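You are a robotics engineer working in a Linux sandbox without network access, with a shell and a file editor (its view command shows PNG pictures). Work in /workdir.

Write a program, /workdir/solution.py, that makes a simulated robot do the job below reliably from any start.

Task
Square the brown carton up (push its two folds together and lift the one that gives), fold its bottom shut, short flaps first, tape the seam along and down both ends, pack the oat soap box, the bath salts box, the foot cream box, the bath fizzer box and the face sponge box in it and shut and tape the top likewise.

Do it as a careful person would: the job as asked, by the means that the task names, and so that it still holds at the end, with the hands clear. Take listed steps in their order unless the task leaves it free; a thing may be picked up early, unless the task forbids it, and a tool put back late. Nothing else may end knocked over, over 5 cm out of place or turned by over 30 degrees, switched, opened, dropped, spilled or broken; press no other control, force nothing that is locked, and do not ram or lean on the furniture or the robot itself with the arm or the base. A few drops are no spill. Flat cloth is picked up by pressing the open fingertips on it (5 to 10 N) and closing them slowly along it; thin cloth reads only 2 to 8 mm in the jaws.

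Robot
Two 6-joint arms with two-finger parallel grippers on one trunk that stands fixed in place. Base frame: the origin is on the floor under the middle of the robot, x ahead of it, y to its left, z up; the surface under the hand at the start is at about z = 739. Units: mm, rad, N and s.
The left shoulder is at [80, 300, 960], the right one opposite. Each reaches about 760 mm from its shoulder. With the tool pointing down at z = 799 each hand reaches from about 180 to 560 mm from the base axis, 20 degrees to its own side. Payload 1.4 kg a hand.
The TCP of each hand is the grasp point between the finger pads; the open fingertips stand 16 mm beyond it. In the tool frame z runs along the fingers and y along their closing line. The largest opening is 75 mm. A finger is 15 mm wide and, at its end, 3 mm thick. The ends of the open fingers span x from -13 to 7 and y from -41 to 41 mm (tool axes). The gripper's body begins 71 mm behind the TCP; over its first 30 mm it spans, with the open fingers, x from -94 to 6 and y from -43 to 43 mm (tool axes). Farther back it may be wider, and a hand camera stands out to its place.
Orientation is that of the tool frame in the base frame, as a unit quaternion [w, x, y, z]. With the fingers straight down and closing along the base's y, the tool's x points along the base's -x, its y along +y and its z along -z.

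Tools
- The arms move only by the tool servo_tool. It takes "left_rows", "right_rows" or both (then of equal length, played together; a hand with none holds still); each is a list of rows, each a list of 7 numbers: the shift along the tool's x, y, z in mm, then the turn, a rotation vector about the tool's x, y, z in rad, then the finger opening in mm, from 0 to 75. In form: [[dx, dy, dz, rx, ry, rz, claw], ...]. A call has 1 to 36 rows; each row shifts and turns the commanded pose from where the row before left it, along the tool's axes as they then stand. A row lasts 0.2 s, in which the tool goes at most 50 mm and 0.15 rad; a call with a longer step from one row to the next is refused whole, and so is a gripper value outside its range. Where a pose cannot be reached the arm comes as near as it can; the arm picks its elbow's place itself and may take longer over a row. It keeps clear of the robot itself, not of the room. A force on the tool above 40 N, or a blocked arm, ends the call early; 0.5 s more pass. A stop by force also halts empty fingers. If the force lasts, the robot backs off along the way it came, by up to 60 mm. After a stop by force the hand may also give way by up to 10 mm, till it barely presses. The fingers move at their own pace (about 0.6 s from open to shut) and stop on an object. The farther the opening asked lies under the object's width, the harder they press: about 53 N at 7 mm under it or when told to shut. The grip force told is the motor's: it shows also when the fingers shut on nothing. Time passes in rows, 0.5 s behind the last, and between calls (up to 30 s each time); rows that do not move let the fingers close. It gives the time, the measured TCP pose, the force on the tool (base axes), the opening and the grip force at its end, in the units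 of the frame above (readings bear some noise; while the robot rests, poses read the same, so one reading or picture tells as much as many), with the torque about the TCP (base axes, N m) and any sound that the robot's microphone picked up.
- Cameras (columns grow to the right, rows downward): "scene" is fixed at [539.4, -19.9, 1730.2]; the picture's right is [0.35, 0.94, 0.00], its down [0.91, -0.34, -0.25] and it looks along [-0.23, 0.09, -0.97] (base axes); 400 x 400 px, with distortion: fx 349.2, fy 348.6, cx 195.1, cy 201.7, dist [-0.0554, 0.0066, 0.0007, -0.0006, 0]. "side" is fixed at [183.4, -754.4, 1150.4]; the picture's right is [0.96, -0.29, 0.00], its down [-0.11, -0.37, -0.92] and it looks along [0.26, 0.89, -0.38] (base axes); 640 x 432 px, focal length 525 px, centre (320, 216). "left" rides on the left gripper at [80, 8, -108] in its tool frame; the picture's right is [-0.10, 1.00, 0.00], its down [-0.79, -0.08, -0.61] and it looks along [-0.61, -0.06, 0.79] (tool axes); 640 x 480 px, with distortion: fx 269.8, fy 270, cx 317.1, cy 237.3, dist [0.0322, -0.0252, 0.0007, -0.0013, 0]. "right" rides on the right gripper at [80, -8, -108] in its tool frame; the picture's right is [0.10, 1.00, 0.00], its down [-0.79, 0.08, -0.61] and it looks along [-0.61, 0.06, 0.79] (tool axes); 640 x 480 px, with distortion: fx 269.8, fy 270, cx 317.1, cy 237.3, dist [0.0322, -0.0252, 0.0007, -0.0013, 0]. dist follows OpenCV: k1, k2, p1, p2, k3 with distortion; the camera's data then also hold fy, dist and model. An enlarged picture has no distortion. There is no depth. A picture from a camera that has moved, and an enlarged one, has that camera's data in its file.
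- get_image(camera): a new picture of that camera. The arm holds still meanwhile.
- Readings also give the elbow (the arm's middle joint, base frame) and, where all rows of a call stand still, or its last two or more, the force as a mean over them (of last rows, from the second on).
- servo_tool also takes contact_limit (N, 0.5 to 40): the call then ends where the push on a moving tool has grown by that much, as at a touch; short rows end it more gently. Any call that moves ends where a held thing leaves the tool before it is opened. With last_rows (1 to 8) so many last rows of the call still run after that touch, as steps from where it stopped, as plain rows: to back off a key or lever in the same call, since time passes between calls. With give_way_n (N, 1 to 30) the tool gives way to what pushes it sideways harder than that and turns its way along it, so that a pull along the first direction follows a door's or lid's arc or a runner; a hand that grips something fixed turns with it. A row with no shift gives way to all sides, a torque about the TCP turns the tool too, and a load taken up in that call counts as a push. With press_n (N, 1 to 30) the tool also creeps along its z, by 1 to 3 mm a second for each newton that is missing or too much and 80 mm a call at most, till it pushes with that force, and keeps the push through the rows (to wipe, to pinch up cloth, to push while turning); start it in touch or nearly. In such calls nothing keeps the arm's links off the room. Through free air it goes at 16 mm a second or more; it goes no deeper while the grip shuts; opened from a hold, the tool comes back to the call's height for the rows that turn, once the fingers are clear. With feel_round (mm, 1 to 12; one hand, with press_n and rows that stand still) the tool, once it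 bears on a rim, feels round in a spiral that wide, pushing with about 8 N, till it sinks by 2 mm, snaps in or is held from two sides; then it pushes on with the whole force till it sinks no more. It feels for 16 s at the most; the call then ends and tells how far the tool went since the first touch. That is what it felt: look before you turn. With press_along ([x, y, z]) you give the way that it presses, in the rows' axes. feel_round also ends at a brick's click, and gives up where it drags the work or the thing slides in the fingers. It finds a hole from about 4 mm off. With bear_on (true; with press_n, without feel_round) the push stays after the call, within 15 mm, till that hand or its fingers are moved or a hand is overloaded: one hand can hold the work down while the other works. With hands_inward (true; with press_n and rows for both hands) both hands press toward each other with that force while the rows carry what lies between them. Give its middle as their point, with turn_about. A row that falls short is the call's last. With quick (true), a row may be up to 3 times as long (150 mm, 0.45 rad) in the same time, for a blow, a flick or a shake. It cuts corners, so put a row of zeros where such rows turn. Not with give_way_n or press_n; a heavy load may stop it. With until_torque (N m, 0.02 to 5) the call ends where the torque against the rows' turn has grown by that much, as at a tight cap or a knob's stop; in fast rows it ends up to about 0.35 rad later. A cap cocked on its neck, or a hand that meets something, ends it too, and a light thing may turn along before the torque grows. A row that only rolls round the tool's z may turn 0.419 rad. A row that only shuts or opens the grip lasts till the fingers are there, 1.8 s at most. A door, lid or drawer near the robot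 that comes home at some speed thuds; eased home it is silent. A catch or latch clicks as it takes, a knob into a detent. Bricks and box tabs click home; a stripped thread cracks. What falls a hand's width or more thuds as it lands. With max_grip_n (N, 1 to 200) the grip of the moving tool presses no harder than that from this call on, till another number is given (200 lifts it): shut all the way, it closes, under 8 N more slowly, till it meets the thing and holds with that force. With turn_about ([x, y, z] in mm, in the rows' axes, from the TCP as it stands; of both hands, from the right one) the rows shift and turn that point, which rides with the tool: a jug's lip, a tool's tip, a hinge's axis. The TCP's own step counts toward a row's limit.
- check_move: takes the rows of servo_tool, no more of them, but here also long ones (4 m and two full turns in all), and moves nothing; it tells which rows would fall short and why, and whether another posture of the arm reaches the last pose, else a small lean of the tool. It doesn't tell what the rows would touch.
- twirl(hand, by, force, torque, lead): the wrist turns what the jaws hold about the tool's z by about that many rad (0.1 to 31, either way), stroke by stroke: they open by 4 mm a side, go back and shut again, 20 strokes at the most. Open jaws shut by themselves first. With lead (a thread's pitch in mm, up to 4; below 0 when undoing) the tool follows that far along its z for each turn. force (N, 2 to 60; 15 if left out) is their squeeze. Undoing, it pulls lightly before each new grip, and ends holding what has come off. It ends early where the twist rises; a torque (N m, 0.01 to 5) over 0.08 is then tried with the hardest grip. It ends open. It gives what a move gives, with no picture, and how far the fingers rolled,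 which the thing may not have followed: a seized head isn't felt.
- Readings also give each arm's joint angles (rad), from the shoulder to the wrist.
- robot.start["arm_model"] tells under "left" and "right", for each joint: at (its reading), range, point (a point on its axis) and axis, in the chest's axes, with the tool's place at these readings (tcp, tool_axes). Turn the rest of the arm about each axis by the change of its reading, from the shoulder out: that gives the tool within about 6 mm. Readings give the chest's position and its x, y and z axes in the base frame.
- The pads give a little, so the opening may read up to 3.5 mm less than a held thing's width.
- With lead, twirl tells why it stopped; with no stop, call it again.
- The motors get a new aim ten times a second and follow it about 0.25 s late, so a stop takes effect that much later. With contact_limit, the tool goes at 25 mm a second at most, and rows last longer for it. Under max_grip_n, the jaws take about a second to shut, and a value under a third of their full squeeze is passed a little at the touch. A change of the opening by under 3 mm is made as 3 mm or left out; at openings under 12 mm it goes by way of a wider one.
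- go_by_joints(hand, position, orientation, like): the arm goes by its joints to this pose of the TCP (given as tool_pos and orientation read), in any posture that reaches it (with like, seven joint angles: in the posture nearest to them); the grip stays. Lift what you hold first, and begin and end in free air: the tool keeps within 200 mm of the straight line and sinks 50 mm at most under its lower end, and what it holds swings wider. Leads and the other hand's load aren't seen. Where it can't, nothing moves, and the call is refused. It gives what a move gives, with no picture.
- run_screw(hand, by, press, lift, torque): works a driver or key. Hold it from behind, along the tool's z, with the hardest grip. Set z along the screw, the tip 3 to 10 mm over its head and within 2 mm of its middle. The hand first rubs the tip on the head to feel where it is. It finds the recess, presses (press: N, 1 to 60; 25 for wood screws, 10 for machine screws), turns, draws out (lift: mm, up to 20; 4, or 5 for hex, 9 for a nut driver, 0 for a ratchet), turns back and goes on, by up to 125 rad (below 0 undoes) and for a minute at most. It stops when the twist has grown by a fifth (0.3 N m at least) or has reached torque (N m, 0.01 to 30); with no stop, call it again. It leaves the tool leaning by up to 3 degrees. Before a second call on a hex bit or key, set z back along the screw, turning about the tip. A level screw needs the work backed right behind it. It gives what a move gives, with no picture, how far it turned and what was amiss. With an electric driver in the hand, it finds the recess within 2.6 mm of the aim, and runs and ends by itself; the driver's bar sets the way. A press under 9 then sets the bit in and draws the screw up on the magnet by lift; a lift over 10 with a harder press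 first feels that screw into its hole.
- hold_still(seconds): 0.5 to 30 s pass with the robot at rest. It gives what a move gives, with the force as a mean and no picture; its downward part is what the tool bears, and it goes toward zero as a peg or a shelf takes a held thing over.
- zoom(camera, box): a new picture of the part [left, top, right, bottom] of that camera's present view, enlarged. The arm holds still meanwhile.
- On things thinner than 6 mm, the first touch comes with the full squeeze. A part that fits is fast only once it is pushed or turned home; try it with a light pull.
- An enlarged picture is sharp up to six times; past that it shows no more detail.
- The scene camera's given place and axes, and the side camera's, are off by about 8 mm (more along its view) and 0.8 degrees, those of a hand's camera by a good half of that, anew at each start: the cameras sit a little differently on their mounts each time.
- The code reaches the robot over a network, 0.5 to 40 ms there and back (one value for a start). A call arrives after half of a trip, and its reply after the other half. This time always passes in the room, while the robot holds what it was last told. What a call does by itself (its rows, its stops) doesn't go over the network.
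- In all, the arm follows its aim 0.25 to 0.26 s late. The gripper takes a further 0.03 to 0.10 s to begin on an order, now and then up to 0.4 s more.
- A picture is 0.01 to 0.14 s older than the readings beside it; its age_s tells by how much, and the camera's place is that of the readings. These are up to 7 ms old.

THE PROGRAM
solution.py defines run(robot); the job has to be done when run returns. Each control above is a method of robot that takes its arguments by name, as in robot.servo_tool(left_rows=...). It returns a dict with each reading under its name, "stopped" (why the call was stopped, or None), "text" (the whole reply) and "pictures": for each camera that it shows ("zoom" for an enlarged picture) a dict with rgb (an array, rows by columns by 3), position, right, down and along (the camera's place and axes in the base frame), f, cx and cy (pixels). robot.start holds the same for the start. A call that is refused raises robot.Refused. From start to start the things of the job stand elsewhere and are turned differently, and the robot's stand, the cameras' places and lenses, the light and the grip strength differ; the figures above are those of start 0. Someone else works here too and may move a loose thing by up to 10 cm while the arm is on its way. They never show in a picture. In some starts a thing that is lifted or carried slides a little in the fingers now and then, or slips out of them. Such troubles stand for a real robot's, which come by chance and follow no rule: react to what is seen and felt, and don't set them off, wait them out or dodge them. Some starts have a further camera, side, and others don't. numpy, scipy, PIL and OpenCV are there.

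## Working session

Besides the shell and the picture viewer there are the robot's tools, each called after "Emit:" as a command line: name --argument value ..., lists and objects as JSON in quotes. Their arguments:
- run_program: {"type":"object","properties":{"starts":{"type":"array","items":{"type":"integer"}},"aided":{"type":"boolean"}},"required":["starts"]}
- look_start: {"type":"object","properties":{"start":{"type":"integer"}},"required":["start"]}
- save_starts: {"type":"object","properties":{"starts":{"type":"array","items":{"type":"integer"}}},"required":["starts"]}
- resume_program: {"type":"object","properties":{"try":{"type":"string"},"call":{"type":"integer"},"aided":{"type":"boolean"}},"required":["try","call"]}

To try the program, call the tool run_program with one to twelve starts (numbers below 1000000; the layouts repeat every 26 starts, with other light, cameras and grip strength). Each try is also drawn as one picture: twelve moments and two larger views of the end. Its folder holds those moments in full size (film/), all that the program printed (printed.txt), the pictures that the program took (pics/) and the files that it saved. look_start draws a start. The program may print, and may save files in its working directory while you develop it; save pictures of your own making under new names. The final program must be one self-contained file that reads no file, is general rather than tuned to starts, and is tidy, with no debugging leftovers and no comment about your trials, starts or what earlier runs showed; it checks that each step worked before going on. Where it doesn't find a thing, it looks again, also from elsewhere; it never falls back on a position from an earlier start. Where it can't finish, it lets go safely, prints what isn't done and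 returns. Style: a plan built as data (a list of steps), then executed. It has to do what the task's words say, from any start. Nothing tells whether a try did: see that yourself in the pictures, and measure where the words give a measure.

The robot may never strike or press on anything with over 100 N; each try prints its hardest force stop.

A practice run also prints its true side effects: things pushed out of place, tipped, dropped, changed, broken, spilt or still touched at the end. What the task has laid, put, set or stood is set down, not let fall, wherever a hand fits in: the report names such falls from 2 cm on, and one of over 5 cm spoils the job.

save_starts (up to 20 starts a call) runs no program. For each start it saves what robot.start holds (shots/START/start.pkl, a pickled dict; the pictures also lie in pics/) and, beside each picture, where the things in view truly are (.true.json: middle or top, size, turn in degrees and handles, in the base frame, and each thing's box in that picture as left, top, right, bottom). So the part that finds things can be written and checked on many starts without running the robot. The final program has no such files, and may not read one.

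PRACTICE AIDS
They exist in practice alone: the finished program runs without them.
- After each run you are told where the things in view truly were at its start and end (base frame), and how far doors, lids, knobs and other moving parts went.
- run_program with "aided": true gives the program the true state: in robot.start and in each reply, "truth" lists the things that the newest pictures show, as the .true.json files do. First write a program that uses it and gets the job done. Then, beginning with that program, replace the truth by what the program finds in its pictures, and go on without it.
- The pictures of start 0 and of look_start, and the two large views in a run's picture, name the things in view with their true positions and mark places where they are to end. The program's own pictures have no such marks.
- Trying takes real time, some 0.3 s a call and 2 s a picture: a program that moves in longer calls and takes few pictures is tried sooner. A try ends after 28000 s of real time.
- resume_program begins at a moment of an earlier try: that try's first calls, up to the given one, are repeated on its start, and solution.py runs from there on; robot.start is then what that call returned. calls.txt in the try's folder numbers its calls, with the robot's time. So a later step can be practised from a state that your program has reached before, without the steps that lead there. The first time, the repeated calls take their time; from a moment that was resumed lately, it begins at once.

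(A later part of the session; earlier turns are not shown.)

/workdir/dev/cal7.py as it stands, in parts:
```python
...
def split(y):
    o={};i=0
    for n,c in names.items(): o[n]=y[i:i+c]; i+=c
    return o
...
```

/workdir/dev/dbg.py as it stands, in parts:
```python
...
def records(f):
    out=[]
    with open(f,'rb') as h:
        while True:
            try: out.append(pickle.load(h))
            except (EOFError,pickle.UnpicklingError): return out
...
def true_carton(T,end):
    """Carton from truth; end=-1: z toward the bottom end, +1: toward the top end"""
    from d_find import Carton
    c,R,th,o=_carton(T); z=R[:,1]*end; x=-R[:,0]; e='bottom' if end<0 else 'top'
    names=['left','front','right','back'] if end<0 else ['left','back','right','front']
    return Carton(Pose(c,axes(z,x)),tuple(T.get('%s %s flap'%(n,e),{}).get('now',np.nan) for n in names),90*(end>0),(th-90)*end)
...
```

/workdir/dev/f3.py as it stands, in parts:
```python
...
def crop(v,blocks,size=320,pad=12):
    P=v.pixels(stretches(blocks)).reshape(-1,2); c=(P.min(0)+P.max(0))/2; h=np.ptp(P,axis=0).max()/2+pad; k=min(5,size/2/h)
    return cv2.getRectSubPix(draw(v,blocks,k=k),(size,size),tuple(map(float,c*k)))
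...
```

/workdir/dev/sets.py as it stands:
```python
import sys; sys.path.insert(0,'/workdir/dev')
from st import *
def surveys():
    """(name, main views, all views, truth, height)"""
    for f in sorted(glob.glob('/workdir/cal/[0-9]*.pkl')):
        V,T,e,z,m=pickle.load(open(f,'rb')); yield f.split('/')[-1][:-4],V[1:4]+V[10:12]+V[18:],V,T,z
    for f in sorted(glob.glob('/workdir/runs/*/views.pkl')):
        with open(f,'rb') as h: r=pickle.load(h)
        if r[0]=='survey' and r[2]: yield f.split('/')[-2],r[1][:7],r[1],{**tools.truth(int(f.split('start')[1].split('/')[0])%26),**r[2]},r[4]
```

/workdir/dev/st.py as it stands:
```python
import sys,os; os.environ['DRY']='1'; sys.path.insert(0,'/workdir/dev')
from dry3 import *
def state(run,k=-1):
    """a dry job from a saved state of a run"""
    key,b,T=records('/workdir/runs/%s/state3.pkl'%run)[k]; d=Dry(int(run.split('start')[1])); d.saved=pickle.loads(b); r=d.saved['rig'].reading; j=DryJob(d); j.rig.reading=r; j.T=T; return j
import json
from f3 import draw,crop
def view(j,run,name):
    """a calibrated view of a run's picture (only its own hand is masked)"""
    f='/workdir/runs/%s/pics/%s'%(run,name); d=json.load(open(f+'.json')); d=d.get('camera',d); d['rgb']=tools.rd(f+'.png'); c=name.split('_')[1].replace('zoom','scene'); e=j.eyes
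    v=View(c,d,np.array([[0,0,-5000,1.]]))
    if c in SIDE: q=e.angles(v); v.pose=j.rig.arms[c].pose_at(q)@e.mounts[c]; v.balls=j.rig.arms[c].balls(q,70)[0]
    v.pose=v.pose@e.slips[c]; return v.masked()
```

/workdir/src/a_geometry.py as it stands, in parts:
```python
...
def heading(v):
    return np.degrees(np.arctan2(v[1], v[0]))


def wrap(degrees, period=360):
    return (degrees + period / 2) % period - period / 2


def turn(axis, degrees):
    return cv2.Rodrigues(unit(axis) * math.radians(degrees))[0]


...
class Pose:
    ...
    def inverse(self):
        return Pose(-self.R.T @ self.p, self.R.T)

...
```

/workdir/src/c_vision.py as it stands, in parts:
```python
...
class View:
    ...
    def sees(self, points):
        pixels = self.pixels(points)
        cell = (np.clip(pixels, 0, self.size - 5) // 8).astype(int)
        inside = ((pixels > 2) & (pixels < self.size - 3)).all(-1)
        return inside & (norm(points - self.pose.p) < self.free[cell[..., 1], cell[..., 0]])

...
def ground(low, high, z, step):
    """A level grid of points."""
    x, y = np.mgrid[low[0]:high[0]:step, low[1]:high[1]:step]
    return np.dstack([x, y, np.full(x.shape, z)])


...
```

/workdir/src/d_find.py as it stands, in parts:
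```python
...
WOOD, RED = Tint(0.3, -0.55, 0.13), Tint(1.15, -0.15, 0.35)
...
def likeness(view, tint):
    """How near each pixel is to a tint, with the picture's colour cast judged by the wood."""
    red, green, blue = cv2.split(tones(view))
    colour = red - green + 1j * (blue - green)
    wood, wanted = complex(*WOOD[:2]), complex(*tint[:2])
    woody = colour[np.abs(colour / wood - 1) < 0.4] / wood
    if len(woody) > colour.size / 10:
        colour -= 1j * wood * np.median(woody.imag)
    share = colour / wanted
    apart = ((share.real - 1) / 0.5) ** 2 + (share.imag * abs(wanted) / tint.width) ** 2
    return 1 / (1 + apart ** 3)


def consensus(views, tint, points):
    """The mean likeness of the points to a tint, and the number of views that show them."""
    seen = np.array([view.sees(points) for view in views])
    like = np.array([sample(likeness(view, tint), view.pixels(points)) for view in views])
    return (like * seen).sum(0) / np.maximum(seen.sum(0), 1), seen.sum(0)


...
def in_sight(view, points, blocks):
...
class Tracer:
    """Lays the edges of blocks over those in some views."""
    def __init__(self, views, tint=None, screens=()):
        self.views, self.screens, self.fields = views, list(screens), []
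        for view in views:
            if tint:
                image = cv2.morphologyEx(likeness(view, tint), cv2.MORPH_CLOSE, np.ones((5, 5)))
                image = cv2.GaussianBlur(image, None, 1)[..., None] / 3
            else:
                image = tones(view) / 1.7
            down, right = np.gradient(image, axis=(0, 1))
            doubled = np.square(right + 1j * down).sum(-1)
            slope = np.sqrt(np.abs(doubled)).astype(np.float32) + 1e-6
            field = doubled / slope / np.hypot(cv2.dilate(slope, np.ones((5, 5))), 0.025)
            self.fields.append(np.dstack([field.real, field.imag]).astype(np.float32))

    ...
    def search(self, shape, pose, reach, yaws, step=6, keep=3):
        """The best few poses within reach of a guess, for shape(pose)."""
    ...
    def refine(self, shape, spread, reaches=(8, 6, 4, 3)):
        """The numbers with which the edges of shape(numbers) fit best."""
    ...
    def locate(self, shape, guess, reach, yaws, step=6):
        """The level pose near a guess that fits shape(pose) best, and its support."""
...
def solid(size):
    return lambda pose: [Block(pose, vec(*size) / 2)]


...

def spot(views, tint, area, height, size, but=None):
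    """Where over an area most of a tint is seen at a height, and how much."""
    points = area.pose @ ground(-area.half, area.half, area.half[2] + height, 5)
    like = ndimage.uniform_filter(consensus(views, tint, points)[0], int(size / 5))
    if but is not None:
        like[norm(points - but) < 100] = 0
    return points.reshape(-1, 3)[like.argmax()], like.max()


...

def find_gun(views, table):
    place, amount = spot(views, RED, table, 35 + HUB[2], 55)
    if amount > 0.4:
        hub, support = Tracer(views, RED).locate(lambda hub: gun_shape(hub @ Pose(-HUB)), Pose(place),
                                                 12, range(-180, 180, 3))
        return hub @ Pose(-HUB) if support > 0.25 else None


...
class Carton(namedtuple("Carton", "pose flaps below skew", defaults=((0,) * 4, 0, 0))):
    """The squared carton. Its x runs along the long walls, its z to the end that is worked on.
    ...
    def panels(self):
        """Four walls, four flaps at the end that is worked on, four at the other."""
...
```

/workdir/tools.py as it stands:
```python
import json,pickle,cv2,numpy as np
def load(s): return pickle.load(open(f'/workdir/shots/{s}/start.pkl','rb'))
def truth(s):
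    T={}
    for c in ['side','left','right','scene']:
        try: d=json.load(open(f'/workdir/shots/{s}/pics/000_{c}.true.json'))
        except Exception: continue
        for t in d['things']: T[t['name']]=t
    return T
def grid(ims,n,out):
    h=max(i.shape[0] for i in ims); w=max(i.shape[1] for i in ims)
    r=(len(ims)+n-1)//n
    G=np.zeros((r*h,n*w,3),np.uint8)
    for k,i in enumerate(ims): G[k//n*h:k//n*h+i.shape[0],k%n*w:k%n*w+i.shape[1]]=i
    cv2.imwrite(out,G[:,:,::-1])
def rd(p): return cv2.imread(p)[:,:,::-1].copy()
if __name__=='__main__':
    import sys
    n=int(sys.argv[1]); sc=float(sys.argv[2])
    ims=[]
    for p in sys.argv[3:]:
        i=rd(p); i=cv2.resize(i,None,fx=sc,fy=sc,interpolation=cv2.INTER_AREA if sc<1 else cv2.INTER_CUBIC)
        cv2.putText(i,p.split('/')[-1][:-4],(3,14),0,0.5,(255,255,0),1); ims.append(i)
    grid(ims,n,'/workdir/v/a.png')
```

View /workdir/v/a.png

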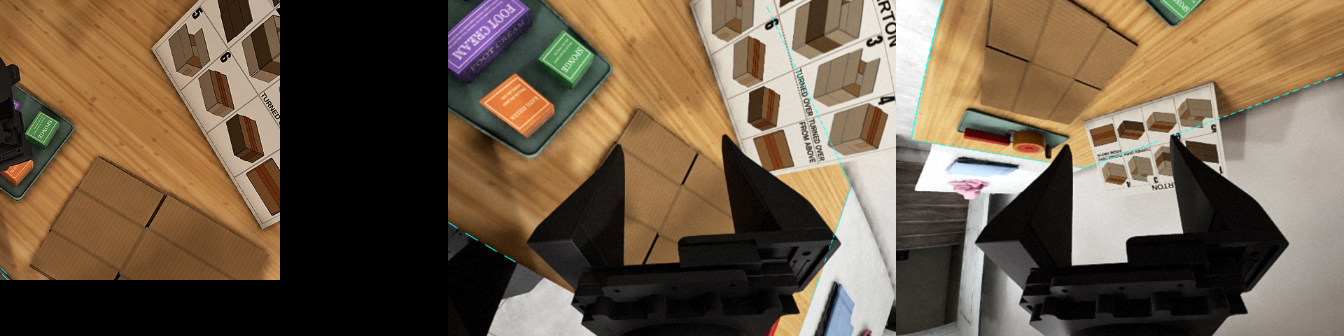

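```bash
cd /workdir && python3 - <<'E'
p='src/d_find.py'; s=open(p).read()
s=s.replace("apart = ((share.real - 1) / 0.5) ** 2 +","apart = ((share.real - 1) / np.where(share.real > 1, 0.9, 0.5)) ** 2 +")
s=s.replace('''                image = cv2.GaussianBlur(image, None, 1)[..., None] / 3
''','''                if tint is not WOOD:
                    image[ndimage.binary_erosion(ndimage.binary_fill_holes(image > 0.5))] = 1
                image = cv2.GaussianBlur(image, None, 1)[..., None] / 3
''')
s=s.replace("return 1 / (1 + apart ** 3)","return np.float32(1 / (1 + apart ** 3))")
a=s.index('def spot('); b=s.index('def find_gun')
s=s[:a]+'''def spot(views, tint, area, height, size, screens=()):
    """Where over an area most of a tint is seen at a height, and how much."""
    points = area.pose @ ground(-area.half, area.half, area.half[2] + height, 5)
    like = ndimage.uniform_filter(consensus(views, tint, points, screens)[0], int(size / 5))
    return points.reshape(-1, 3)[like.argmax()], like.max()


def find_gift(views, area, gift, tray, screens):
    """A box that lies on an area, on the tray where there is one."""
    place, amount = spot(views, gift.tint, area, 4 + gift.size[2] / 2, 30, screens)
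    if amount > 0.3:
        on_tray = not tray or (np.abs(tray.pose.inverse() @ place) < tray.half)[:2].all()
        guess = Pose(place + (7 * on_tray - 4) * UP)
        pose, support = Tracer(views, gift.tint, screens).locate(solid(gift.size), guess, 60, range(0, 180, 10))
        return Block(pose, gift.size / 2) if support > 0.25 else None


'''+s[b:]
s=s.replace("def consensus(views, tint, points):","def consensus(views, tint, points, screens=()):").replace("seen = np.array([view.sees(points) for view in views])","seen = np.array([in_sight(view, points, screens) for view in views])")
s+='''

def find_carton(tracer, guess, reach):
    """The carton that fits best near a guess, and how clearly its edges show."""
    def bent(carton, k, angle):
        return carton._replace(flaps=(*carton.flaps[:k], angle, *carton.flaps[k + 1:]))

    def merit(carton):
        return (tracer.support(carton.panels()) - 0.3).sum() - np.abs(np.subtract(carton.flaps, guess.flaps)).sum() / 40

    def refined(carton):
        def changed(x):
            return Carton(Pose(carton.pose.p + (x[0], x[1], 0), turn(UP, x[2]) @ carton.pose.R),
                          tuple(carton.flaps + x[4:]), carton.below, carton.skew + x[3])
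        return changed(tracer.refine(lambda x: changed(x).panels(), (8, 8, 5, 3, 3, 3, 3, 3)))

    swing = reach // 12 * 4
    poses = tracer.search(lambda pose: guess._replace(pose=pose).panels(), guess.pose, reach,
                          range(-swing, swing + 1, 4), 8)
    carton = max((refined(guess._replace(pose=pose)) for pose in poses), key=merit)
    for k in (1, 3, 0, 2):
        carton = max((bent(carton, k, angle) for angle in (carton.flaps[k], *range(-15, 106, 5))), key=merit)
    carton = refined(carton)
    return carton, tracer.support(carton.panels()).mean()
'''
open(p,'w').write(s)
E
cat > dev/f7.py <<'E'
import sys; sys.path.insert(0,'/workdir/dev')
from sets import *
def cartons(pat=''):
    seen=set()
    for f in sorted(glob.glob('/workdir/runs/*/views.pkl')):
        if not re.search(pat,f): continue
        for k,r in enumerate(records(f)):
            if r[0]=='carton' and r[2]:
                try: c=true_carton(r[2],1 if r[3].below else -1)
                except Exception: continue
                key=(*c.pose.p.round(),*np.nan_to_num(c.flaps).round())
                if key not in seen: seen.add(key); yield f.split('/')[-2]+':%d'%k,r,c
if __name__=='__main__':
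  ims=[]
  for name,r,c in cartons(sys.argv[1] if sys.argv[1:] else ''):
    if sys.argv[2:] and name.split(':')[1] not in sys.argv[2:]: continue
    t=time.time(); F,q=find_carton(Tracer(r[1]),r[3],48); d=c.pose.inverse()@F.pose
    print(name,'q%.2f'%q,(F.pose.p-c.pose.p).round().astype(int),'a%.1f sk%.1f/%.1f'%(wrap(heading(F.pose.R[:,0])-heading(c.pose.R[:,0])),F.skew,c.skew),*['%d/%.0f'%x for x in zip(F.flaps,c.flaps)],'%.1fs'%(time.time()-t),flush=True)
    ims+=[crop(v,F.panels(),400) for v in r[1]]
  tools.grid(ims[:9],3,'/workdir/v/a.png')
E
python3 dev/f7.py
```

```text
058_start4:1 q0.30 [-40  82  74] a-0.8 sk-0.8/88.0 91/0 45/0 9/-0 40/0 1.1s
059_start4:0 q0.30 [-103  -31   42] a3.9 sk2.3/66.3 90/1 45/1 83/1 66/-0 1.1s
060_start4:0 q0.59 [-2  1  2] a-1.0 sk-1.2/-1.7 0/0 1/0 -1/-0 0/0 1.1s
060_start4:1 q0.59 [ 2 -2  1] a0.1 sk2.0/2.3 -1/0 0/0 4/-0 0/-1 1.2s
060_start4:2 q0.62 [1 0 1] a0.2 sk1.6/1.5 86/87 0/0 89/88 0/-1 1.1s
061_start4:0 q0.64 [ 0 -1  1] a-0.6 sk2.6/2.5 87/88 34/34 89/88 -1/-1 1.1s
061_start4:1 q0.64 [ 0 -1  1] a-0.1 sk1.2/1.5 85/87 34/34 86/88 39/39 1.1s
061_start4:2 q0.64 [ 2 -1  1] a-0.3 sk1.6/1.3 91/90 93/90 91/91 -13/90 0.7s
063_start4:0 q0.61 [1 1 1] a0.2 sk3.0/2.6 84/87 0/0 88/88 0/-1 1.1s
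063_start4:1 q0.63 [1 0 1] a0.3 sk2.9/2.3 86/88 46/46 88/88 -1/-1 1.0s
063_start4:2 q0.62 [ 2 -2  1] a0.3 sk4.5/2.6 86/89 46/46 89/88 41/41 1.1s
063_start4:3 q0.59 [2 0 1] a0.5 sk3.5/2.6 90/90 88/90 84/90 84/90 0.7s
063_start4:4 q0.61 [0 0 1] a-0.1 sk1.3/-2.2 86/89 45/46 87/88 54/53 1.1s
067_start4:7 q0.56 [0 1 1] a0.6 sk3.1/2.6 83/90 107/90 84/90 91/90 1.1s
069_start4:0 q0.64 [ 0 -1  1] a0.7 sk-2.4/-2.5 0/nan -2/nan 0/0 4/1 1.0s
069_start4:1 q0.66 [ 0 -1  1] a0.6 sk-2.5/-2.6 0/0 -1/nan 0/0 4/nan 1.0s
069_start4:2 q0.63 [ 0 -2  2] a0.1 sk-3.0/-2.6 -2/0 -1/1 2/0 1/0 1.0s
069_start4:3 q0.62 [-1 -1  1] a-0.3 sk-2.4/-2.6 0/0 2/1 0/0 0/0 1.1s
069_start4:4 q0.41 [-30   6 -25] a-0.3 sk-2.4/-2.6 0/0 45/1 5/0 60/0 1.0s
070_start4:0 q0.65 [-1 -1  1] a0.6 sk-2.5/-2.5 0/nan -1/nan 1/-0 0/1 1.0s
070_start4:1 q0.64 [0 0 1] a-0.7 sk-2.5/-2.6 1/nan 0/nan 0/-0 4/1 1.1s
070_start4:2 q0.58 [-1 -2  2] a-0.2 sk-4.0/-2.6 1/0 0/1 0/-0 0/1 1.1s
070_start4:3 q0.61 [-1  0  1] a-0.4 sk-1.7/-2.6 3/0 -14/1 0/-0 1/1 1.0s
070_start4:4 q0.59 [ 0 -2  4] a-0.3 sk-2.7/-2.6 0/0 1/1 0/-0 0/1 1.1s
071_start14:1 q0.63 [0 2 1] a-0.5 sk-0.1/-0.4 3/1 1/nan 0/-0 -3/-1 1.0s
071_start14:2 q0.59 [0 1 0] a0.1 sk2.8/3.0 1/1 1/0 0/-0 -1/-1 1.1s
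071_start14:3 q0.64 [0 1 1] a0.6 sk2.1/2.1 85/86 0/0 88/87 0/-1 1.1s
071_start14:4 q0.61 [-1  2  1] a-0.1 sk3.1/2.6 83/86 0/0 88/87 -1/-1 1.1s
071_start14:5 q0.63 [0 2 1] a0.1 sk2.6/1.8 85/88 46/46 88/87 0/-1 1.0s
071_start14:6 q0.65 [0 2 1] a0.2 sk2.6/2.4 85/88 46/46 88/88 41/41 1.0s
071_start22:1 q0.56 [0 0 1] a-0.2 sk-2.2/-1.8 1/1 3/1 0/0 0/0 1.1s
071_start22:2 q0.57 [ 1 -1  1] a0.5 sk1.9/1.4 0/1 1/1 1/0 0/-0 1.1s
074_start4:0 q0.60 [-1  0  1] a0.0 sk-1.9/-2.6 -1/0 1/1 0/-0 0/1 1.1s
074_start4:1 q0.58 [ 1 -1  1] a-1.0 sk-2.9/-2.6 4/0 0/1 0/-0 1/1 1.1s
```

```bash
cd /workdir && python3 - <<'E'
import sys; sys.path.insert(0,'dev')
from st import *
for k,b,T in records('runs/071_start14/state3.pkl'): print(k[0],T.get('oat soap box',{}).get('centre'))
for r in records('runs/071_start14/views.pkl'): print(r[0],r[2].get('oat soap box',{}).get('centre'))
E
python3 tools.py 4 0.9 $(ls runs/071_start14/film/*.png | head -8)
```

```text
1.1 [350.0, 125.0, 766.0]
94.7 [350.0, 125.0, 766.0]
119.1 [365.0, 151.0, 766.0]
172.5 [365.0, 152.0, 766.0]
205.1 [365.0, 152.0, 766.0]
242.4 [365.0, 152.0, 766.0]
336.0 [365.0, 152.0, 766.0]
survey [350.0, 125.0, 766.0]
carton [365.0, 152.0, 766.0]
carton [365.0, 152.0, 766.0]
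carton [365.0, 152.0, 766.0]
carton [365.0, 152.0, 766.0]
carton [365.0, 152.0, 766.0]
carton [365.0, 152.0, 766.0]
```

View /workdir/v/a.png

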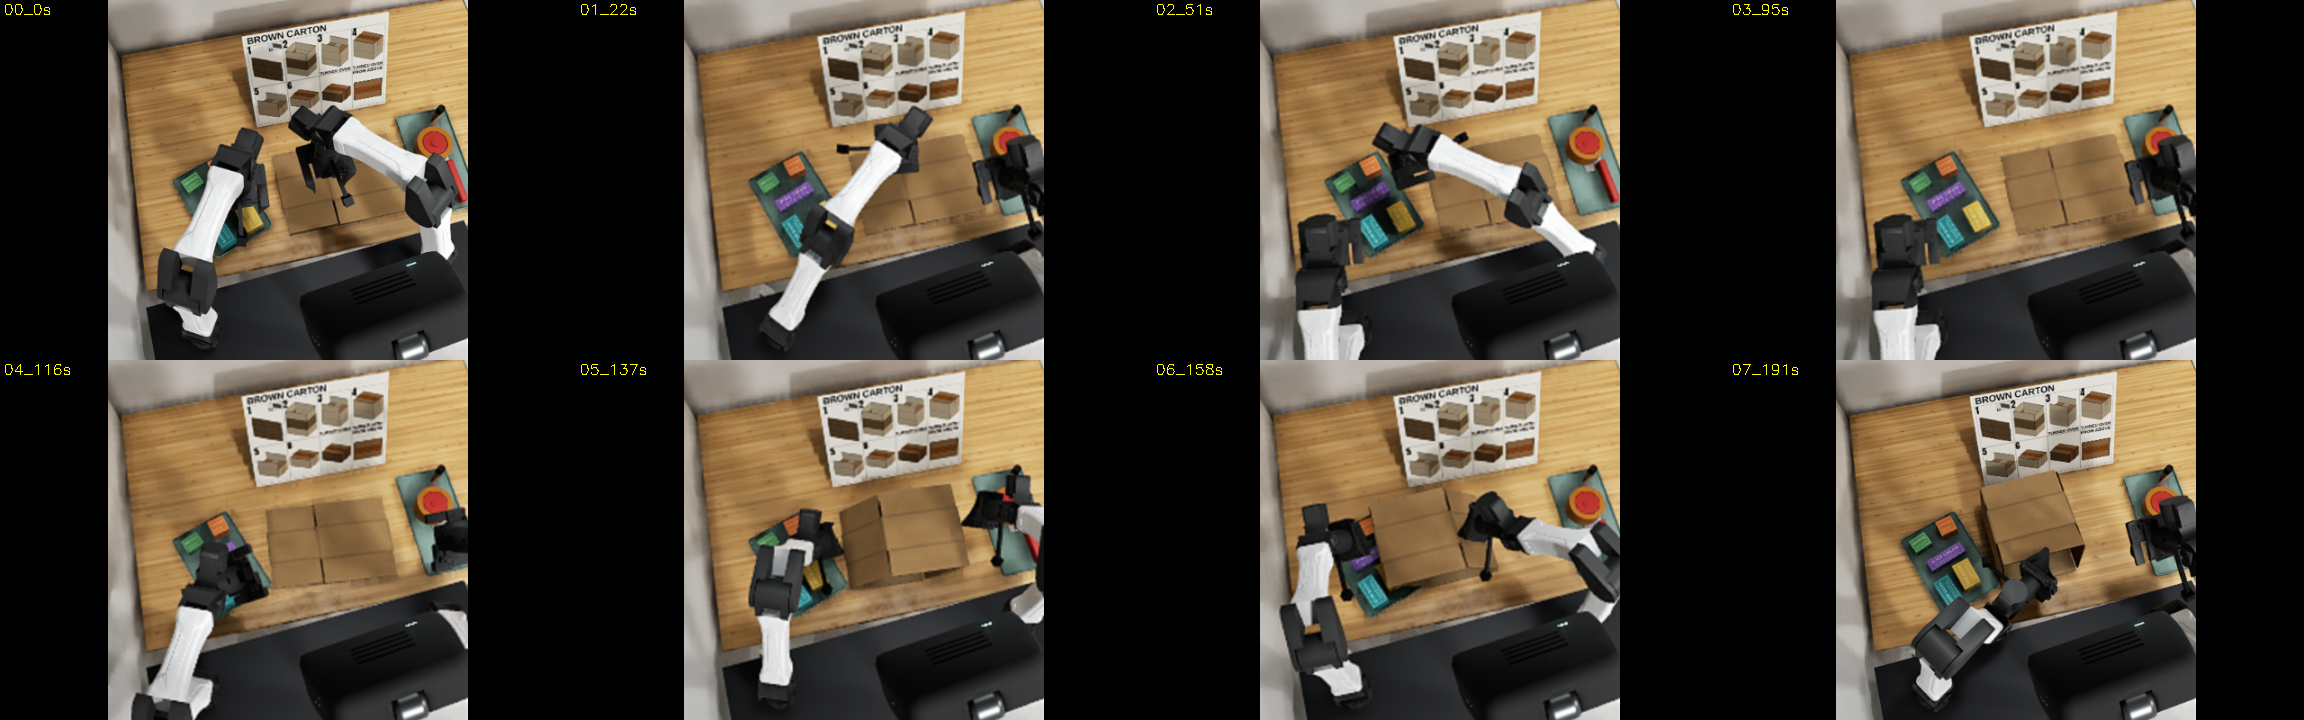

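```bash
cd /workdir && wc -l src/*.py dev/*.py && cat src/a_geometry.py src/b_motion.py
```

```text
   203 src/a_geometry.py
   269 src/b_motion.py
   230 src/c_vision.py
   305 src/d_find.py
   217 src/e_paths.py
   598 src/f_job.py
   118 dev/acts.py
     9 dev/cal1.py
    35 dev/cal2.py
    29 dev/cal3.py
     9 dev/cal4.py
    19 dev/cal5.py
    40 dev/cal6.py
    50 dev/cal7.py
    10 dev/cal8.py
    15 dev/cal9.py
    12 dev/calall.py
    16 dev/cam.py
    66 dev/dbg.py
    36 dev/design.py
    49 dev/devjob.py
    43 dev/dry.py
    32 dev/dry2.py
    58 dev/dry3.py
    14 dev/exp.py
    12 dev/f1.py
    30 dev/f2.py
    25 dev/f3.py
    23 dev/f4.py
    18 dev/f5.py
     9 dev/f6.py
    20 dev/f7.py
    13 dev/gun.py
    59 dev/kin.py
   165 dev/lib.py
    14 dev/ov.py
     5 dev/pic.py
    31 dev/s1.py
    10 dev/s2.py
    25 dev/s3.py
    37 dev/s4.py
    31 dev/s5.py
    13 dev/s6.py
    11 dev/s7.py
     9 dev/sets.py
    13 dev/st.py
     5 dev/t1.py
    10 dev/t2.py
    13 dev/tab1.py
  3083 total
import functools
import itertools
import math
import re
from collections import namedtuple

import cv2
import numpy as np
from scipy import ndimage, optimize
from scipy.spatial.transform import Rotation

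# ---------------------------------------------------------------- geometry

EX, EY, UP = np.eye(3)
ZERO = np.zeros(3)
SIDE = {"left": 1, "right": -1}
OTHER = {"left": "right", "right": "left"}


class Failed(Exception):
    """A step did not reach its goal."""


def vec(*parts):
    return np.array(parts, float)


def norm(v):
    return np.sqrt(np.square(v).sum(-1))


def unit(v):
    v = np.asarray(v, float)
    return v / norm(v)[..., None]


def cos(degrees):
    return np.cos(np.radians(degrees))


def sin(degrees):
    return np.sin(np.radians(degrees))


def heading(v):
    return np.degrees(np.arctan2(v[1], v[0]))


def wrap(degrees, period=360):
    return (degrees + period / 2) % period - period / 2


def turn(axis, degrees):
    return cv2.Rodrigues(unit(axis) * math.radians(degrees))[0]


def turn_vector(R):
    return Rotation.from_matrix(R).as_rotvec()


def axes(z, x):
    """The frame with this z whose x lies nearest to the given one."""
    z = unit(z)
    x = unit(x - z * np.dot(x, z))
    y = z[1] * x[2] - z[2] * x[1], z[2] * x[0] - z[0] * x[2], z[0] * x[1] - z[1] * x[0]
    return np.array([x, y, z]).T


class Pose:
    def __init__(self, p=ZERO, R=np.eye(3)):
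        self.p, self.R = np.array(p, float), R

    def __matmul__(self, other):
        if isinstance(other, Pose):
            return Pose(self.p + self.R @ other.p, self.R @ other.R)
        return self.p + np.asarray(other, float) @ self.R.T

    def __add__(self, shift):
        return Pose(self.p + shift, self.R)

    def inverse(self):
        return Pose(-self.R.T @ self.p, self.R.T)

    def toward(self, other, share):
        step = Rotation.from_rotvec(turn_vector(self.R.T @ other.R) * share)
        return Pose(self.p + (other.p - self.p) * share, self.R @ step.as_matrix())

    def back(self, distance):
        return self + -distance * self.R[:, 2]


Block = namedtuple("Block", "pose half")


def block_gap(balls, block):
    """Least distance from balls (..., n, 4) to a block."""
    d = np.abs((balls[..., :3] - block.pose.p) @ block.pose.R) - block.half
    return (norm(np.maximum(d, 0)) + np.minimum(d.max(-1), 0) - balls[..., 3]).min(-1)


def ball_gap(a, b):
    p, q = a[..., :3], b[..., :3]
    square = (p * p).sum(-1)[..., None] + (q * q).sum(-1)[..., None, :]
    square = square - 2 * p @ np.swapaxes(q, -1, -2)
    return (np.sqrt(np.abs(square)) - a[..., None, 3] - b[..., None, :, 3]).min((-1, -2))


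# ---------------------------------------------------------------- arm model

SHOULDER = vec(60, 300, 960)
UPPER_ARM, FOREARM, WRIST_LINK, ELBOW_BEND = 264, 252.2, 74, 0.24
WRIST_TO_TCP = vec(44, 0, 166.3)
TIP = vec(0, 0, 16)
FINGERTIP_BALLS = 6
JOINT_LOW = vec(-2.58, -1.535, 0.035, -1.535, 0.035, -2.059)
JOINT_HIGH = vec(3.02, 2.059, 3.054, 1.535, 3.106, 2.059)
JOINT_STIFFNESS = vec(80, 80, 80, 10, 10, 10) * 1000
ROBOT_BLOCKS = [Block(Pose((60, 0, 862)), vec(120, 415, 31)),
                Block(Pose((0, 0, 1300)), vec(45, 45, 420))]


def forward(hand, q):
    """Tool places, tool axes and link points for joint angles (..., 6)."""
    q = np.asarray(q, float)[..., None]
    s = -SIDE[hand]
    ahead = np.cos(q[..., 0, :]) * EX + s * np.sin(q[..., 0, :]) * EY
    across = np.cos(q[..., 0, :]) * EY - s * np.sin(q[..., 0, :]) * EX

    def along(angle):
        return ahead * np.cos(angle) + UP * np.sin(angle)

    a1 = np.pi / 2 - q[..., 1, :]
    a2 = a1 - q[..., 2, :] + ELBOW_BEND
    a3 = a2 - q[..., 3, :] - ELBOW_BEND
    shoulder = SHOULDER * (1, -s, 1) + 20 * ahead
    elbow = shoulder + UPPER_ARM * along(a1)
    pitch = elbow + FOREARM * along(a2)
    link, out = along(a3), along(a3 + np.pi / 2)
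    wrist = pitch + WRIST_LINK * link
    yaw, roll = q[..., 4, :] - np.pi / 2, q[..., 5, :]
    z = link * np.cos(yaw) - s * across * np.sin(yaw)
    side = across * np.cos(yaw) + s * link * np.sin(yaw)
    x = -out * np.cos(roll) + s * side * np.sin(roll)
    y = side * np.cos(roll) + s * out * np.sin(roll)
    R = np.stack([x, y, z], -1)
    return wrist + R @ WRIST_TO_TCP, R, (shoulder, elbow, pitch, wrist, along(a2 + np.pi / 2), out)


def tool_pose(hand, q):
    return Pose(*forward(hand, q)[:2])


def joints(hand, pose):
    """Joint angles for a tool pose, and a margin to the stretched and the folded arm."""
    s = -SIDE[hand]
    vx, vy, vz = (pose.p - pose.R @ WRIST_TO_TCP - SHOULDER * (1, -s, 1)).tolist()
    swing, radius = math.atan2(vy, vx), math.hypot(vx, vy)
    ahead, across, up = (turn(UP, -math.degrees(swing)) @ pose.R).tolist()
    a3 = math.atan2(up[2], ahead[2])
    a3 -= 2 * math.pi * (a3 > 2)
    out = [u * math.cos(a3) - a * math.sin(a3) for a, u in zip(ahead, up)]
    far, high = radius - 20 - WRIST_LINK * math.cos(a3), vz - WRIST_LINK * math.sin(a3)
    span = math.hypot(far, high)
    bend = math.acos(min(1, (span ** 2 - UPPER_ARM ** 2 - FOREARM ** 2) / (2 * UPPER_ARM * FOREARM))
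                     if span > 20 else -1)
    a1 = math.atan2(high, far) + math.atan2(FOREARM * math.sin(bend),
                                            UPPER_ARM + FOREARM * math.cos(bend))
    q = vec(s * swing, math.pi / 2 - a1, bend + ELBOW_BEND, a1 - bend - a3 - ELBOW_BEND,
            math.atan2(math.hypot(ahead[2], up[2]), s * across[2]), math.atan2(s * out[1], -out[0]))
    return q, min(512 - span, radius - 90) / 150


def joint_torque(hand, q, point, force):
    """Joint torques (N mm) that put out a force at a point given in the tool frame."""
    p, R, _ = forward(hand, q + 1e-5 * np.eye(7, 6, -1))
    places = p + R @ point
    return (places[1:] - places[0]) @ force / 1e-5


@functools.lru_cache(maxsize=64)
def hand_balls(hand, grip):
    """Balls (x, y, z, radius) that fill the gripper, from its tips on, and its camera."""
    finger = [(0, 14, 2), (0, 6, 3), (-3, -4, 4), (-2, -15, 5), (-14, -15, 5), (-2, -30, 7),
              (-18, -30, 7), (-30, -32, 6), (-3, -46, 9), (-25, -46, 9), (-48, -48, 8),
              (-5, -62, 11), (-30, -62, 11), (-55, -62, 10), (-80, -63, 9)]
    balls = [(x, s * (grip / 2 + r), z, r) for x, z, r in finger for s in (-1, 1)]
    balls += [(-44, 0, z, 31) for z in (-100, -125, -150, -175)] + [(-85, 0, -105, 14)]
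    balls += [(x, y, -84, 14) for x in (-82, -57, -32, -6) for y in (-30, 0, 30)]
    balls += [(x, SIDE[hand] * x / 10, 0.12 * x - 122, 7) for x in (0, 15, 30, 45, 60)]
    return np.array(balls + [(86, 8 * SIDE[hand], -116, 16)], float)


def arm_balls(hand, q, carried):
    """Balls of the whole arm at joint angles (n, 6), with those that the tool carries."""
    p, R, (shoulder, elbow, pitch, wrist, over, out) = forward(hand, q)
    links = [(shoulder + (elbow - shoulder) * t, 40) for t in np.linspace(0.3, 1, 5)]
    links += [(elbow + (pitch - elbow) * t + 55 * (1 - t) * over, 36) for t in np.linspace(0, 1, 8)]
    links += [(wrist + 45 * out, 30), (wrist + 68 * out, 31),
              (pitch + (wrist - pitch) / 3 + 25 * out, 28)]
    centres = np.concatenate([p[:, None] + carried[:, :3] @ np.swapaxes(R, 1, 2),
                              np.stack([c for c, _ in links], 1)], 1)
    radii = np.concatenate([carried[:, 3], [r for _, r in links]])
    return np.dstack([centres, np.broadcast_to(radii, centres.shape[:2])])
from a_geometry import *

# ---------------------------------------------------------------- motion

Aim = namedtuple("Aim", "pose grip force near", defaults=(None, ZERO, ()))
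Aim.__doc__ = """A tool pose, the finger opening, the force to put on the work there,
and the blocks that nothing but shut fingertips may touch."""
Load = namedtuple("Load", "balls weight centre contact")
NO_LOAD = Load(np.zeros((0, 4)), 0, ZERO, TIP)
DOWN = axes(-UP, -EX)
TURNS = [turn(UP, way) @ turn(EY, -lean) @ turn(UP, roll - way) @ DOWN
         for lean in range(0, 76, 15)
         for way in np.linspace(0, 360, max(1, round(22 * sin(lean))), endpoint=False)
         for roll in range(0, 360, 30)]
PARKED = vec(0.1, -0.7, 2.1, 1.15, 1.57, 0)


def tip_at(point, R):
    return Pose(point - R @ TIP, R)


class Arm:
    """One arm. Its poses are true ones; its joint angles and its command are the motors'."""

    def __init__(self, hand):
        self.hand = hand
        self.base, self.offsets = Pose(), np.zeros(6)
        self.aim = self.command = None
        self.load = NO_LOAD

    def pose_at(self, q):
        return self.base @ tool_pose(self.hand, q + self.offsets)

    def solve(self, pose):
        """Joint angles for a pose, and how far (rad) they are from any limit."""
        q, margin = joints(self.hand, self.base.inverse() @ pose)
        q -= self.offsets
        return q, min(margin, *(q - JOINT_LOW).tolist(), *(JOINT_HIGH - q).tolist())

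    def joints(self):
        return self.solve(self.aim.pose)[0]

    def yielding(self, aim):
        """The joint angles under whose command the soft joints come to rest at the aim."""
        q = self.solve(aim.pose)[0]
        torque = joint_torque(self.hand, q + self.offsets, self.load.contact, aim.force)
        torque += joint_torque(self.hand, q + self.offsets, self.load.centre, UP * self.load.weight)
        return np.clip(q + torque / JOINT_STIFFNESS, JOINT_LOW, JOINT_HIGH)

    def balls(self, q, grip=None):
        grip = self.aim.grip if grip is None else grip
        carried = np.vstack([hand_balls(self.hand, grip), self.load.balls])
        balls = arm_balls(self.hand, np.atleast_2d(q) + self.offsets, carried)
        balls[..., :3] = self.base @ balls[..., :3]
        return balls


class Rig:
    """The robot, its last readings and the blocks that its arms keep clear of."""

    def __init__(self, robot):
        self.robot = robot
        self.reading = robot.start
        self.arms = {h: Arm(h) for h in SIDE}
        self.blocks = {}
        self.sounds = []
        self.random = np.random.default_rng(0)
        self.take_stock()

    def take_stock(self):
        """Take the measured poses for the commanded ones."""
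        for h, arm in self.arms.items():
            arm.command = self.read_pose(h)
            arm.aim = Aim(self.pose(h), 0 if arm.load.weight else min(75, max(0, self.width(h))))

    def read_pose(self, hand):
        w, x, y, z = self.reading[hand + "_orientation"]
        return Pose(self.reading[hand + "_tool_pos"], Rotation.from_quat([x, y, z, w]).as_matrix())

    def angles(self, hand):
        return joints(hand, self.read_pose(hand))[0]

    def pose(self, hand):
        return self.arms[hand].pose_at(self.angles(hand))

    def width(self, hand):
        return self.reading[hand + "_width"]

    def force(self, hand):
        return vec(*self.reading.get(hand + "_mean force", self.reading[hand + "_force"]))

    def wait(self, seconds):
        self.reading = self.robot.hold_still(seconds=seconds)

    def move(self, paths, speed=25, rest=0):
        """Lead the hands through lists of aims, together, at so many mm a row."""
        paths = {h: [p] if isinstance(p, Aim) else p for h, p in paths.items()}
        tracks = {h: [self.arms[h].aim] for h in paths}
        for i in range(max(map(len, paths.values()))):
            legs, count = {}, 1
            for h, path in paths.items():
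                a, b = tracks[h][-1], path[min(i, len(path) - 1)]
                legs[h] = a, b
                contact = self.arms[h].load.contact
                count = max(count, norm(b.pose.p - a.pose.p) / speed, norm(b.force - a.force) / 4,
                            norm(b.pose @ contact - a.pose @ contact) / speed,
                            norm(turn_vector(a.pose.R.T @ b.pose.R)) / min(0.13, speed / 150))
            count = int(np.ceil(count - 1e-6))
            for h, (a, b) in legs.items():
                pivot = Pose(self.arms[h].load.contact)
                tracks[h] += [Aim((a.pose @ pivot).toward(b.pose @ pivot, t) @ pivot.inverse(),
                                  a.grip if b.grip is None else b.grip,
                                  a.force + (b.force - a.force) * t)
                              for t in np.arange(1, count + 1) / count]
        steps = [{h: track[k] for h, track in tracks.items()}
                 for k in range(1, len(tracks[next(iter(tracks))]))]
        self.play(steps + steps[-1:] * rest)

    def play(self, steps, **options):
        rows = {h: [] for h in steps[0]}
        for step in steps:
            commands = {h: tool_pose(h, self.arms[h].yielding(aim)) for h, aim in step.items()}
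            jumps = [self.arms[h].command.inverse() @ c for h, c in commands.items()]
            count = 1 + int(max(max(norm(j.p) / 49, norm(turn_vector(j.R)) / 0.147) for j in jumps))
            for h, aim in step.items():
                arm = self.arms[h]
                first = arm.command
                for t in np.arange(1, count + 1) / count:
                    command = first.toward(commands[h], t)
                    row = arm.command.inverse() @ command
                    rows[h].append([float(v) for v in (*row.p, *turn_vector(row.R), aim.grip)])
                    arm.command, arm.aim = command, aim
        for k in range(0, len(next(iter(rows.values()))), 36):
            self.reading = self.robot.servo_tool(**{h + "_rows": r[k:k + 36] for h, r in rows.items()}, **options)
            self.sounds += re.findall(r"\w+", str(self.reading.get("heard", "")))
            if self.reading["stopped"]:
                self.take_stock()
                raise Failed("a move was stopped: %s" % self.reading["stopped"])

    def shift(self, hand, by, **options):
        aim = self.arms[hand].aim
        self.move({hand: Aim(aim.pose + by, aim.grip)}, **options)

    def grip(self, hand, opening, force=200):
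        self.play([{hand: self.arms[hand].aim._replace(grip=opening)}] * 3, max_grip_n=force)

    def lag(self, hand, aim):
        contact = self.arms[hand].load.contact
        return aim.pose @ contact - self.pose(hand) @ contact

    def steer(self, hand, path, speed):
        """Follow a path aim by aim, making up for where the soft arm comes to rest; gives the last lag."""
        trim = ZERO
        for aim in path:
            self.move({hand: aim._replace(pose=aim.pose + trim)}, speed, rest=1)
            lag = self.lag(hand, aim)
            if norm(lag) > 20:
                raise Failed("the %s hand has met something on its way" % hand)
            trim = np.clip(trim + 0.7 * lag, -8, 8)
        return lag

    def gaps(self, hand, q, grip=None, ignore=()):
        """Clearance (mm) of the arm at each of the joint angles."""
        balls = self.arms[hand].balls(q, grip)
        blocks = ROBOT_BLOCKS + [b for name, b in self.blocks.items() if name not in ignore]
        gaps = [block_gap(balls, block) for block in blocks]
        if "other arm" not in ignore:
            other = self.arms[OTHER[hand]]
            gaps.append(ball_gap(balls, other.balls(other.joints())) - 10)
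        return np.min(gaps, 0)

    def ease(self, paths, ignore=(), beat=-np.inf):
        """How easily the paths can be followed; below zero they cannot."""
        score, angles = 1, {}
        for h, path in paths.items():
            angles[h] = []
            for aim in path:
                q, margin = self.arms[h].solve(aim.pose)
                score = min(score, margin - 0.05)
                if score <= beat:
                    return score
                angles[h].append(q)
        for h, path in paths.items():
            for aim, q in zip(path, angles[h]):
                if aim.near and score > beat:
                    balls = self.arms[h].balls(q, aim.grip)[:, 0 if aim.grip else FINGERTIP_BALLS:]
                    score = min(score, *(block_gap(balls, block)[0] / 25 for block in aim.near))
        if score <= beat:
            return score
        grips = {h: max(a.grip or 0 for a in path) for h, path in paths.items()}
        if len(paths) == 2:
            ignore = (*ignore, "other arm")
            left, right = (arm.balls(angles[h] + [arm.yielding(aim) for aim in paths[h]], grips[h])
                           for h, arm in self.arms.items())
            score = min(score, (ball_gap(left, right).min() - 8) / 50)
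        for h in paths:
            score = min(score, self.gaps(h, angles[h], grips[h], ignore).min() / 60)
        return score

    def best(self, make, options, ignore=(), enough=np.inf, least=-np.inf):
        """The easiest of the paths that make(*option) gives: (ease, option, paths)."""
        best = (least, None, None)
        for option in options:
            paths = make(*option)
            score = self.ease(paths, ignore, best[0]) if paths else least
            if score > best[0]:
                best = (score, option, paths)
            if score >= enough:
                break
        return best

    def choose(self, purpose, make, options, ignore=()):
        paths = self.best(make, options, ignore, least=-0.1)[2]
        if not paths:
            raise Failed("the arms have no room for " + purpose)
        return paths

    def route(self, hand, goal, grip, ignore):
        """Joint angles that lead from the arm's aim to the goal through free air."""
        first = self.arms[hand].joints()
        ends = np.array([first, goal])
        weight = vec(450, 450, 400, 250, 200, 130) + 150 * bool(self.arms[hand].load.weight > 3)
        end_gaps = self.gaps(hand, ends, grip, ignore)

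        def free(a, b, room):
            q = np.linspace(a, b, int(norm((b - a) * weight) / 20) + 2)
            away = norm((q[:, None] - ends) * weight)
            needed = np.minimum(room, (end_gaps - 3 + 0.1 * away).min(1))
            return all((self.gaps(hand, q[k::3], grip, ignore) >= needed[k::3]).all()
                       for k in (1, 0, 2)[:len(q)])

        def length(way):
            return norm(np.diff(way, axis=0) * weight).sum()

        low, high = JOINT_LOW + vec(.2, .8, .5, .1, .25, .1), JOINT_HIGH - vec(.2, .2, .1, .1, .25, .1)
        for room, spread in ((35, 0.5), (25, 0.8), (15, 1.2), (8, 1.2)):
            ways = [ends]
            for _ in range(300):
                size = spread * self.random.uniform(0.2, 1)
                common = self.random.normal(0, size, 6)
                shares = [(0.5,), (0.1, 0.9), (0, 1), (0.1,), (0.9,)][self.random.integers(5)]
                vias = [first + (goal - first) * t + common + self.random.normal(0, size / 3, 6)
                        for t in shares]
                ways.append(np.array([first, *np.clip(vias, low, high), goal]))
            for way in sorted(ways, key=length):
                if all(free(a, b, room) for a, b in zip(way, way[1:])):
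                    return way
        raise Failed("no free way for the %s arm" % hand)

    def travel(self, hand, aim, ignore=(), speed=40):
        """Go to an aim round everything known."""
        grip = self.arms[hand].aim.grip if aim.grip is None else aim.grip
        way = self.route(hand, self.arms[hand].solve(aim.pose)[0], grip, ignore)
        path = []
        for a, b in zip(way, way[1:]):
            line = np.linspace(a, b, 9)
            p, R, _ = forward(hand, line)
            rows = max(norm(np.diff(p + R @ self.arms[hand].load.contact, axis=0)).max() / speed,
                       norm(np.diff(p, axis=0)).max() / speed,
                       norm(turn_vector(np.swapaxes(R[:-1], 1, 2) @ R[1:])).max() / 0.125,
                       np.abs(b - a).max() / 8 / 0.2) * 8.4
            path += [Aim(self.arms[hand].pose_at(q), grip) for q in np.linspace(a, b, int(rows) + 2)[1:]]
            path.append(path[-1])
        self.move({hand: path}, speed)

    def park(self, *hands):
        for h in hands or SIDE:
            if norm(self.arms[h].joints() - PARKED) > 0.02:
                self.travel(h, Aim(self.arms[h].pose_at(PARKED)))
```

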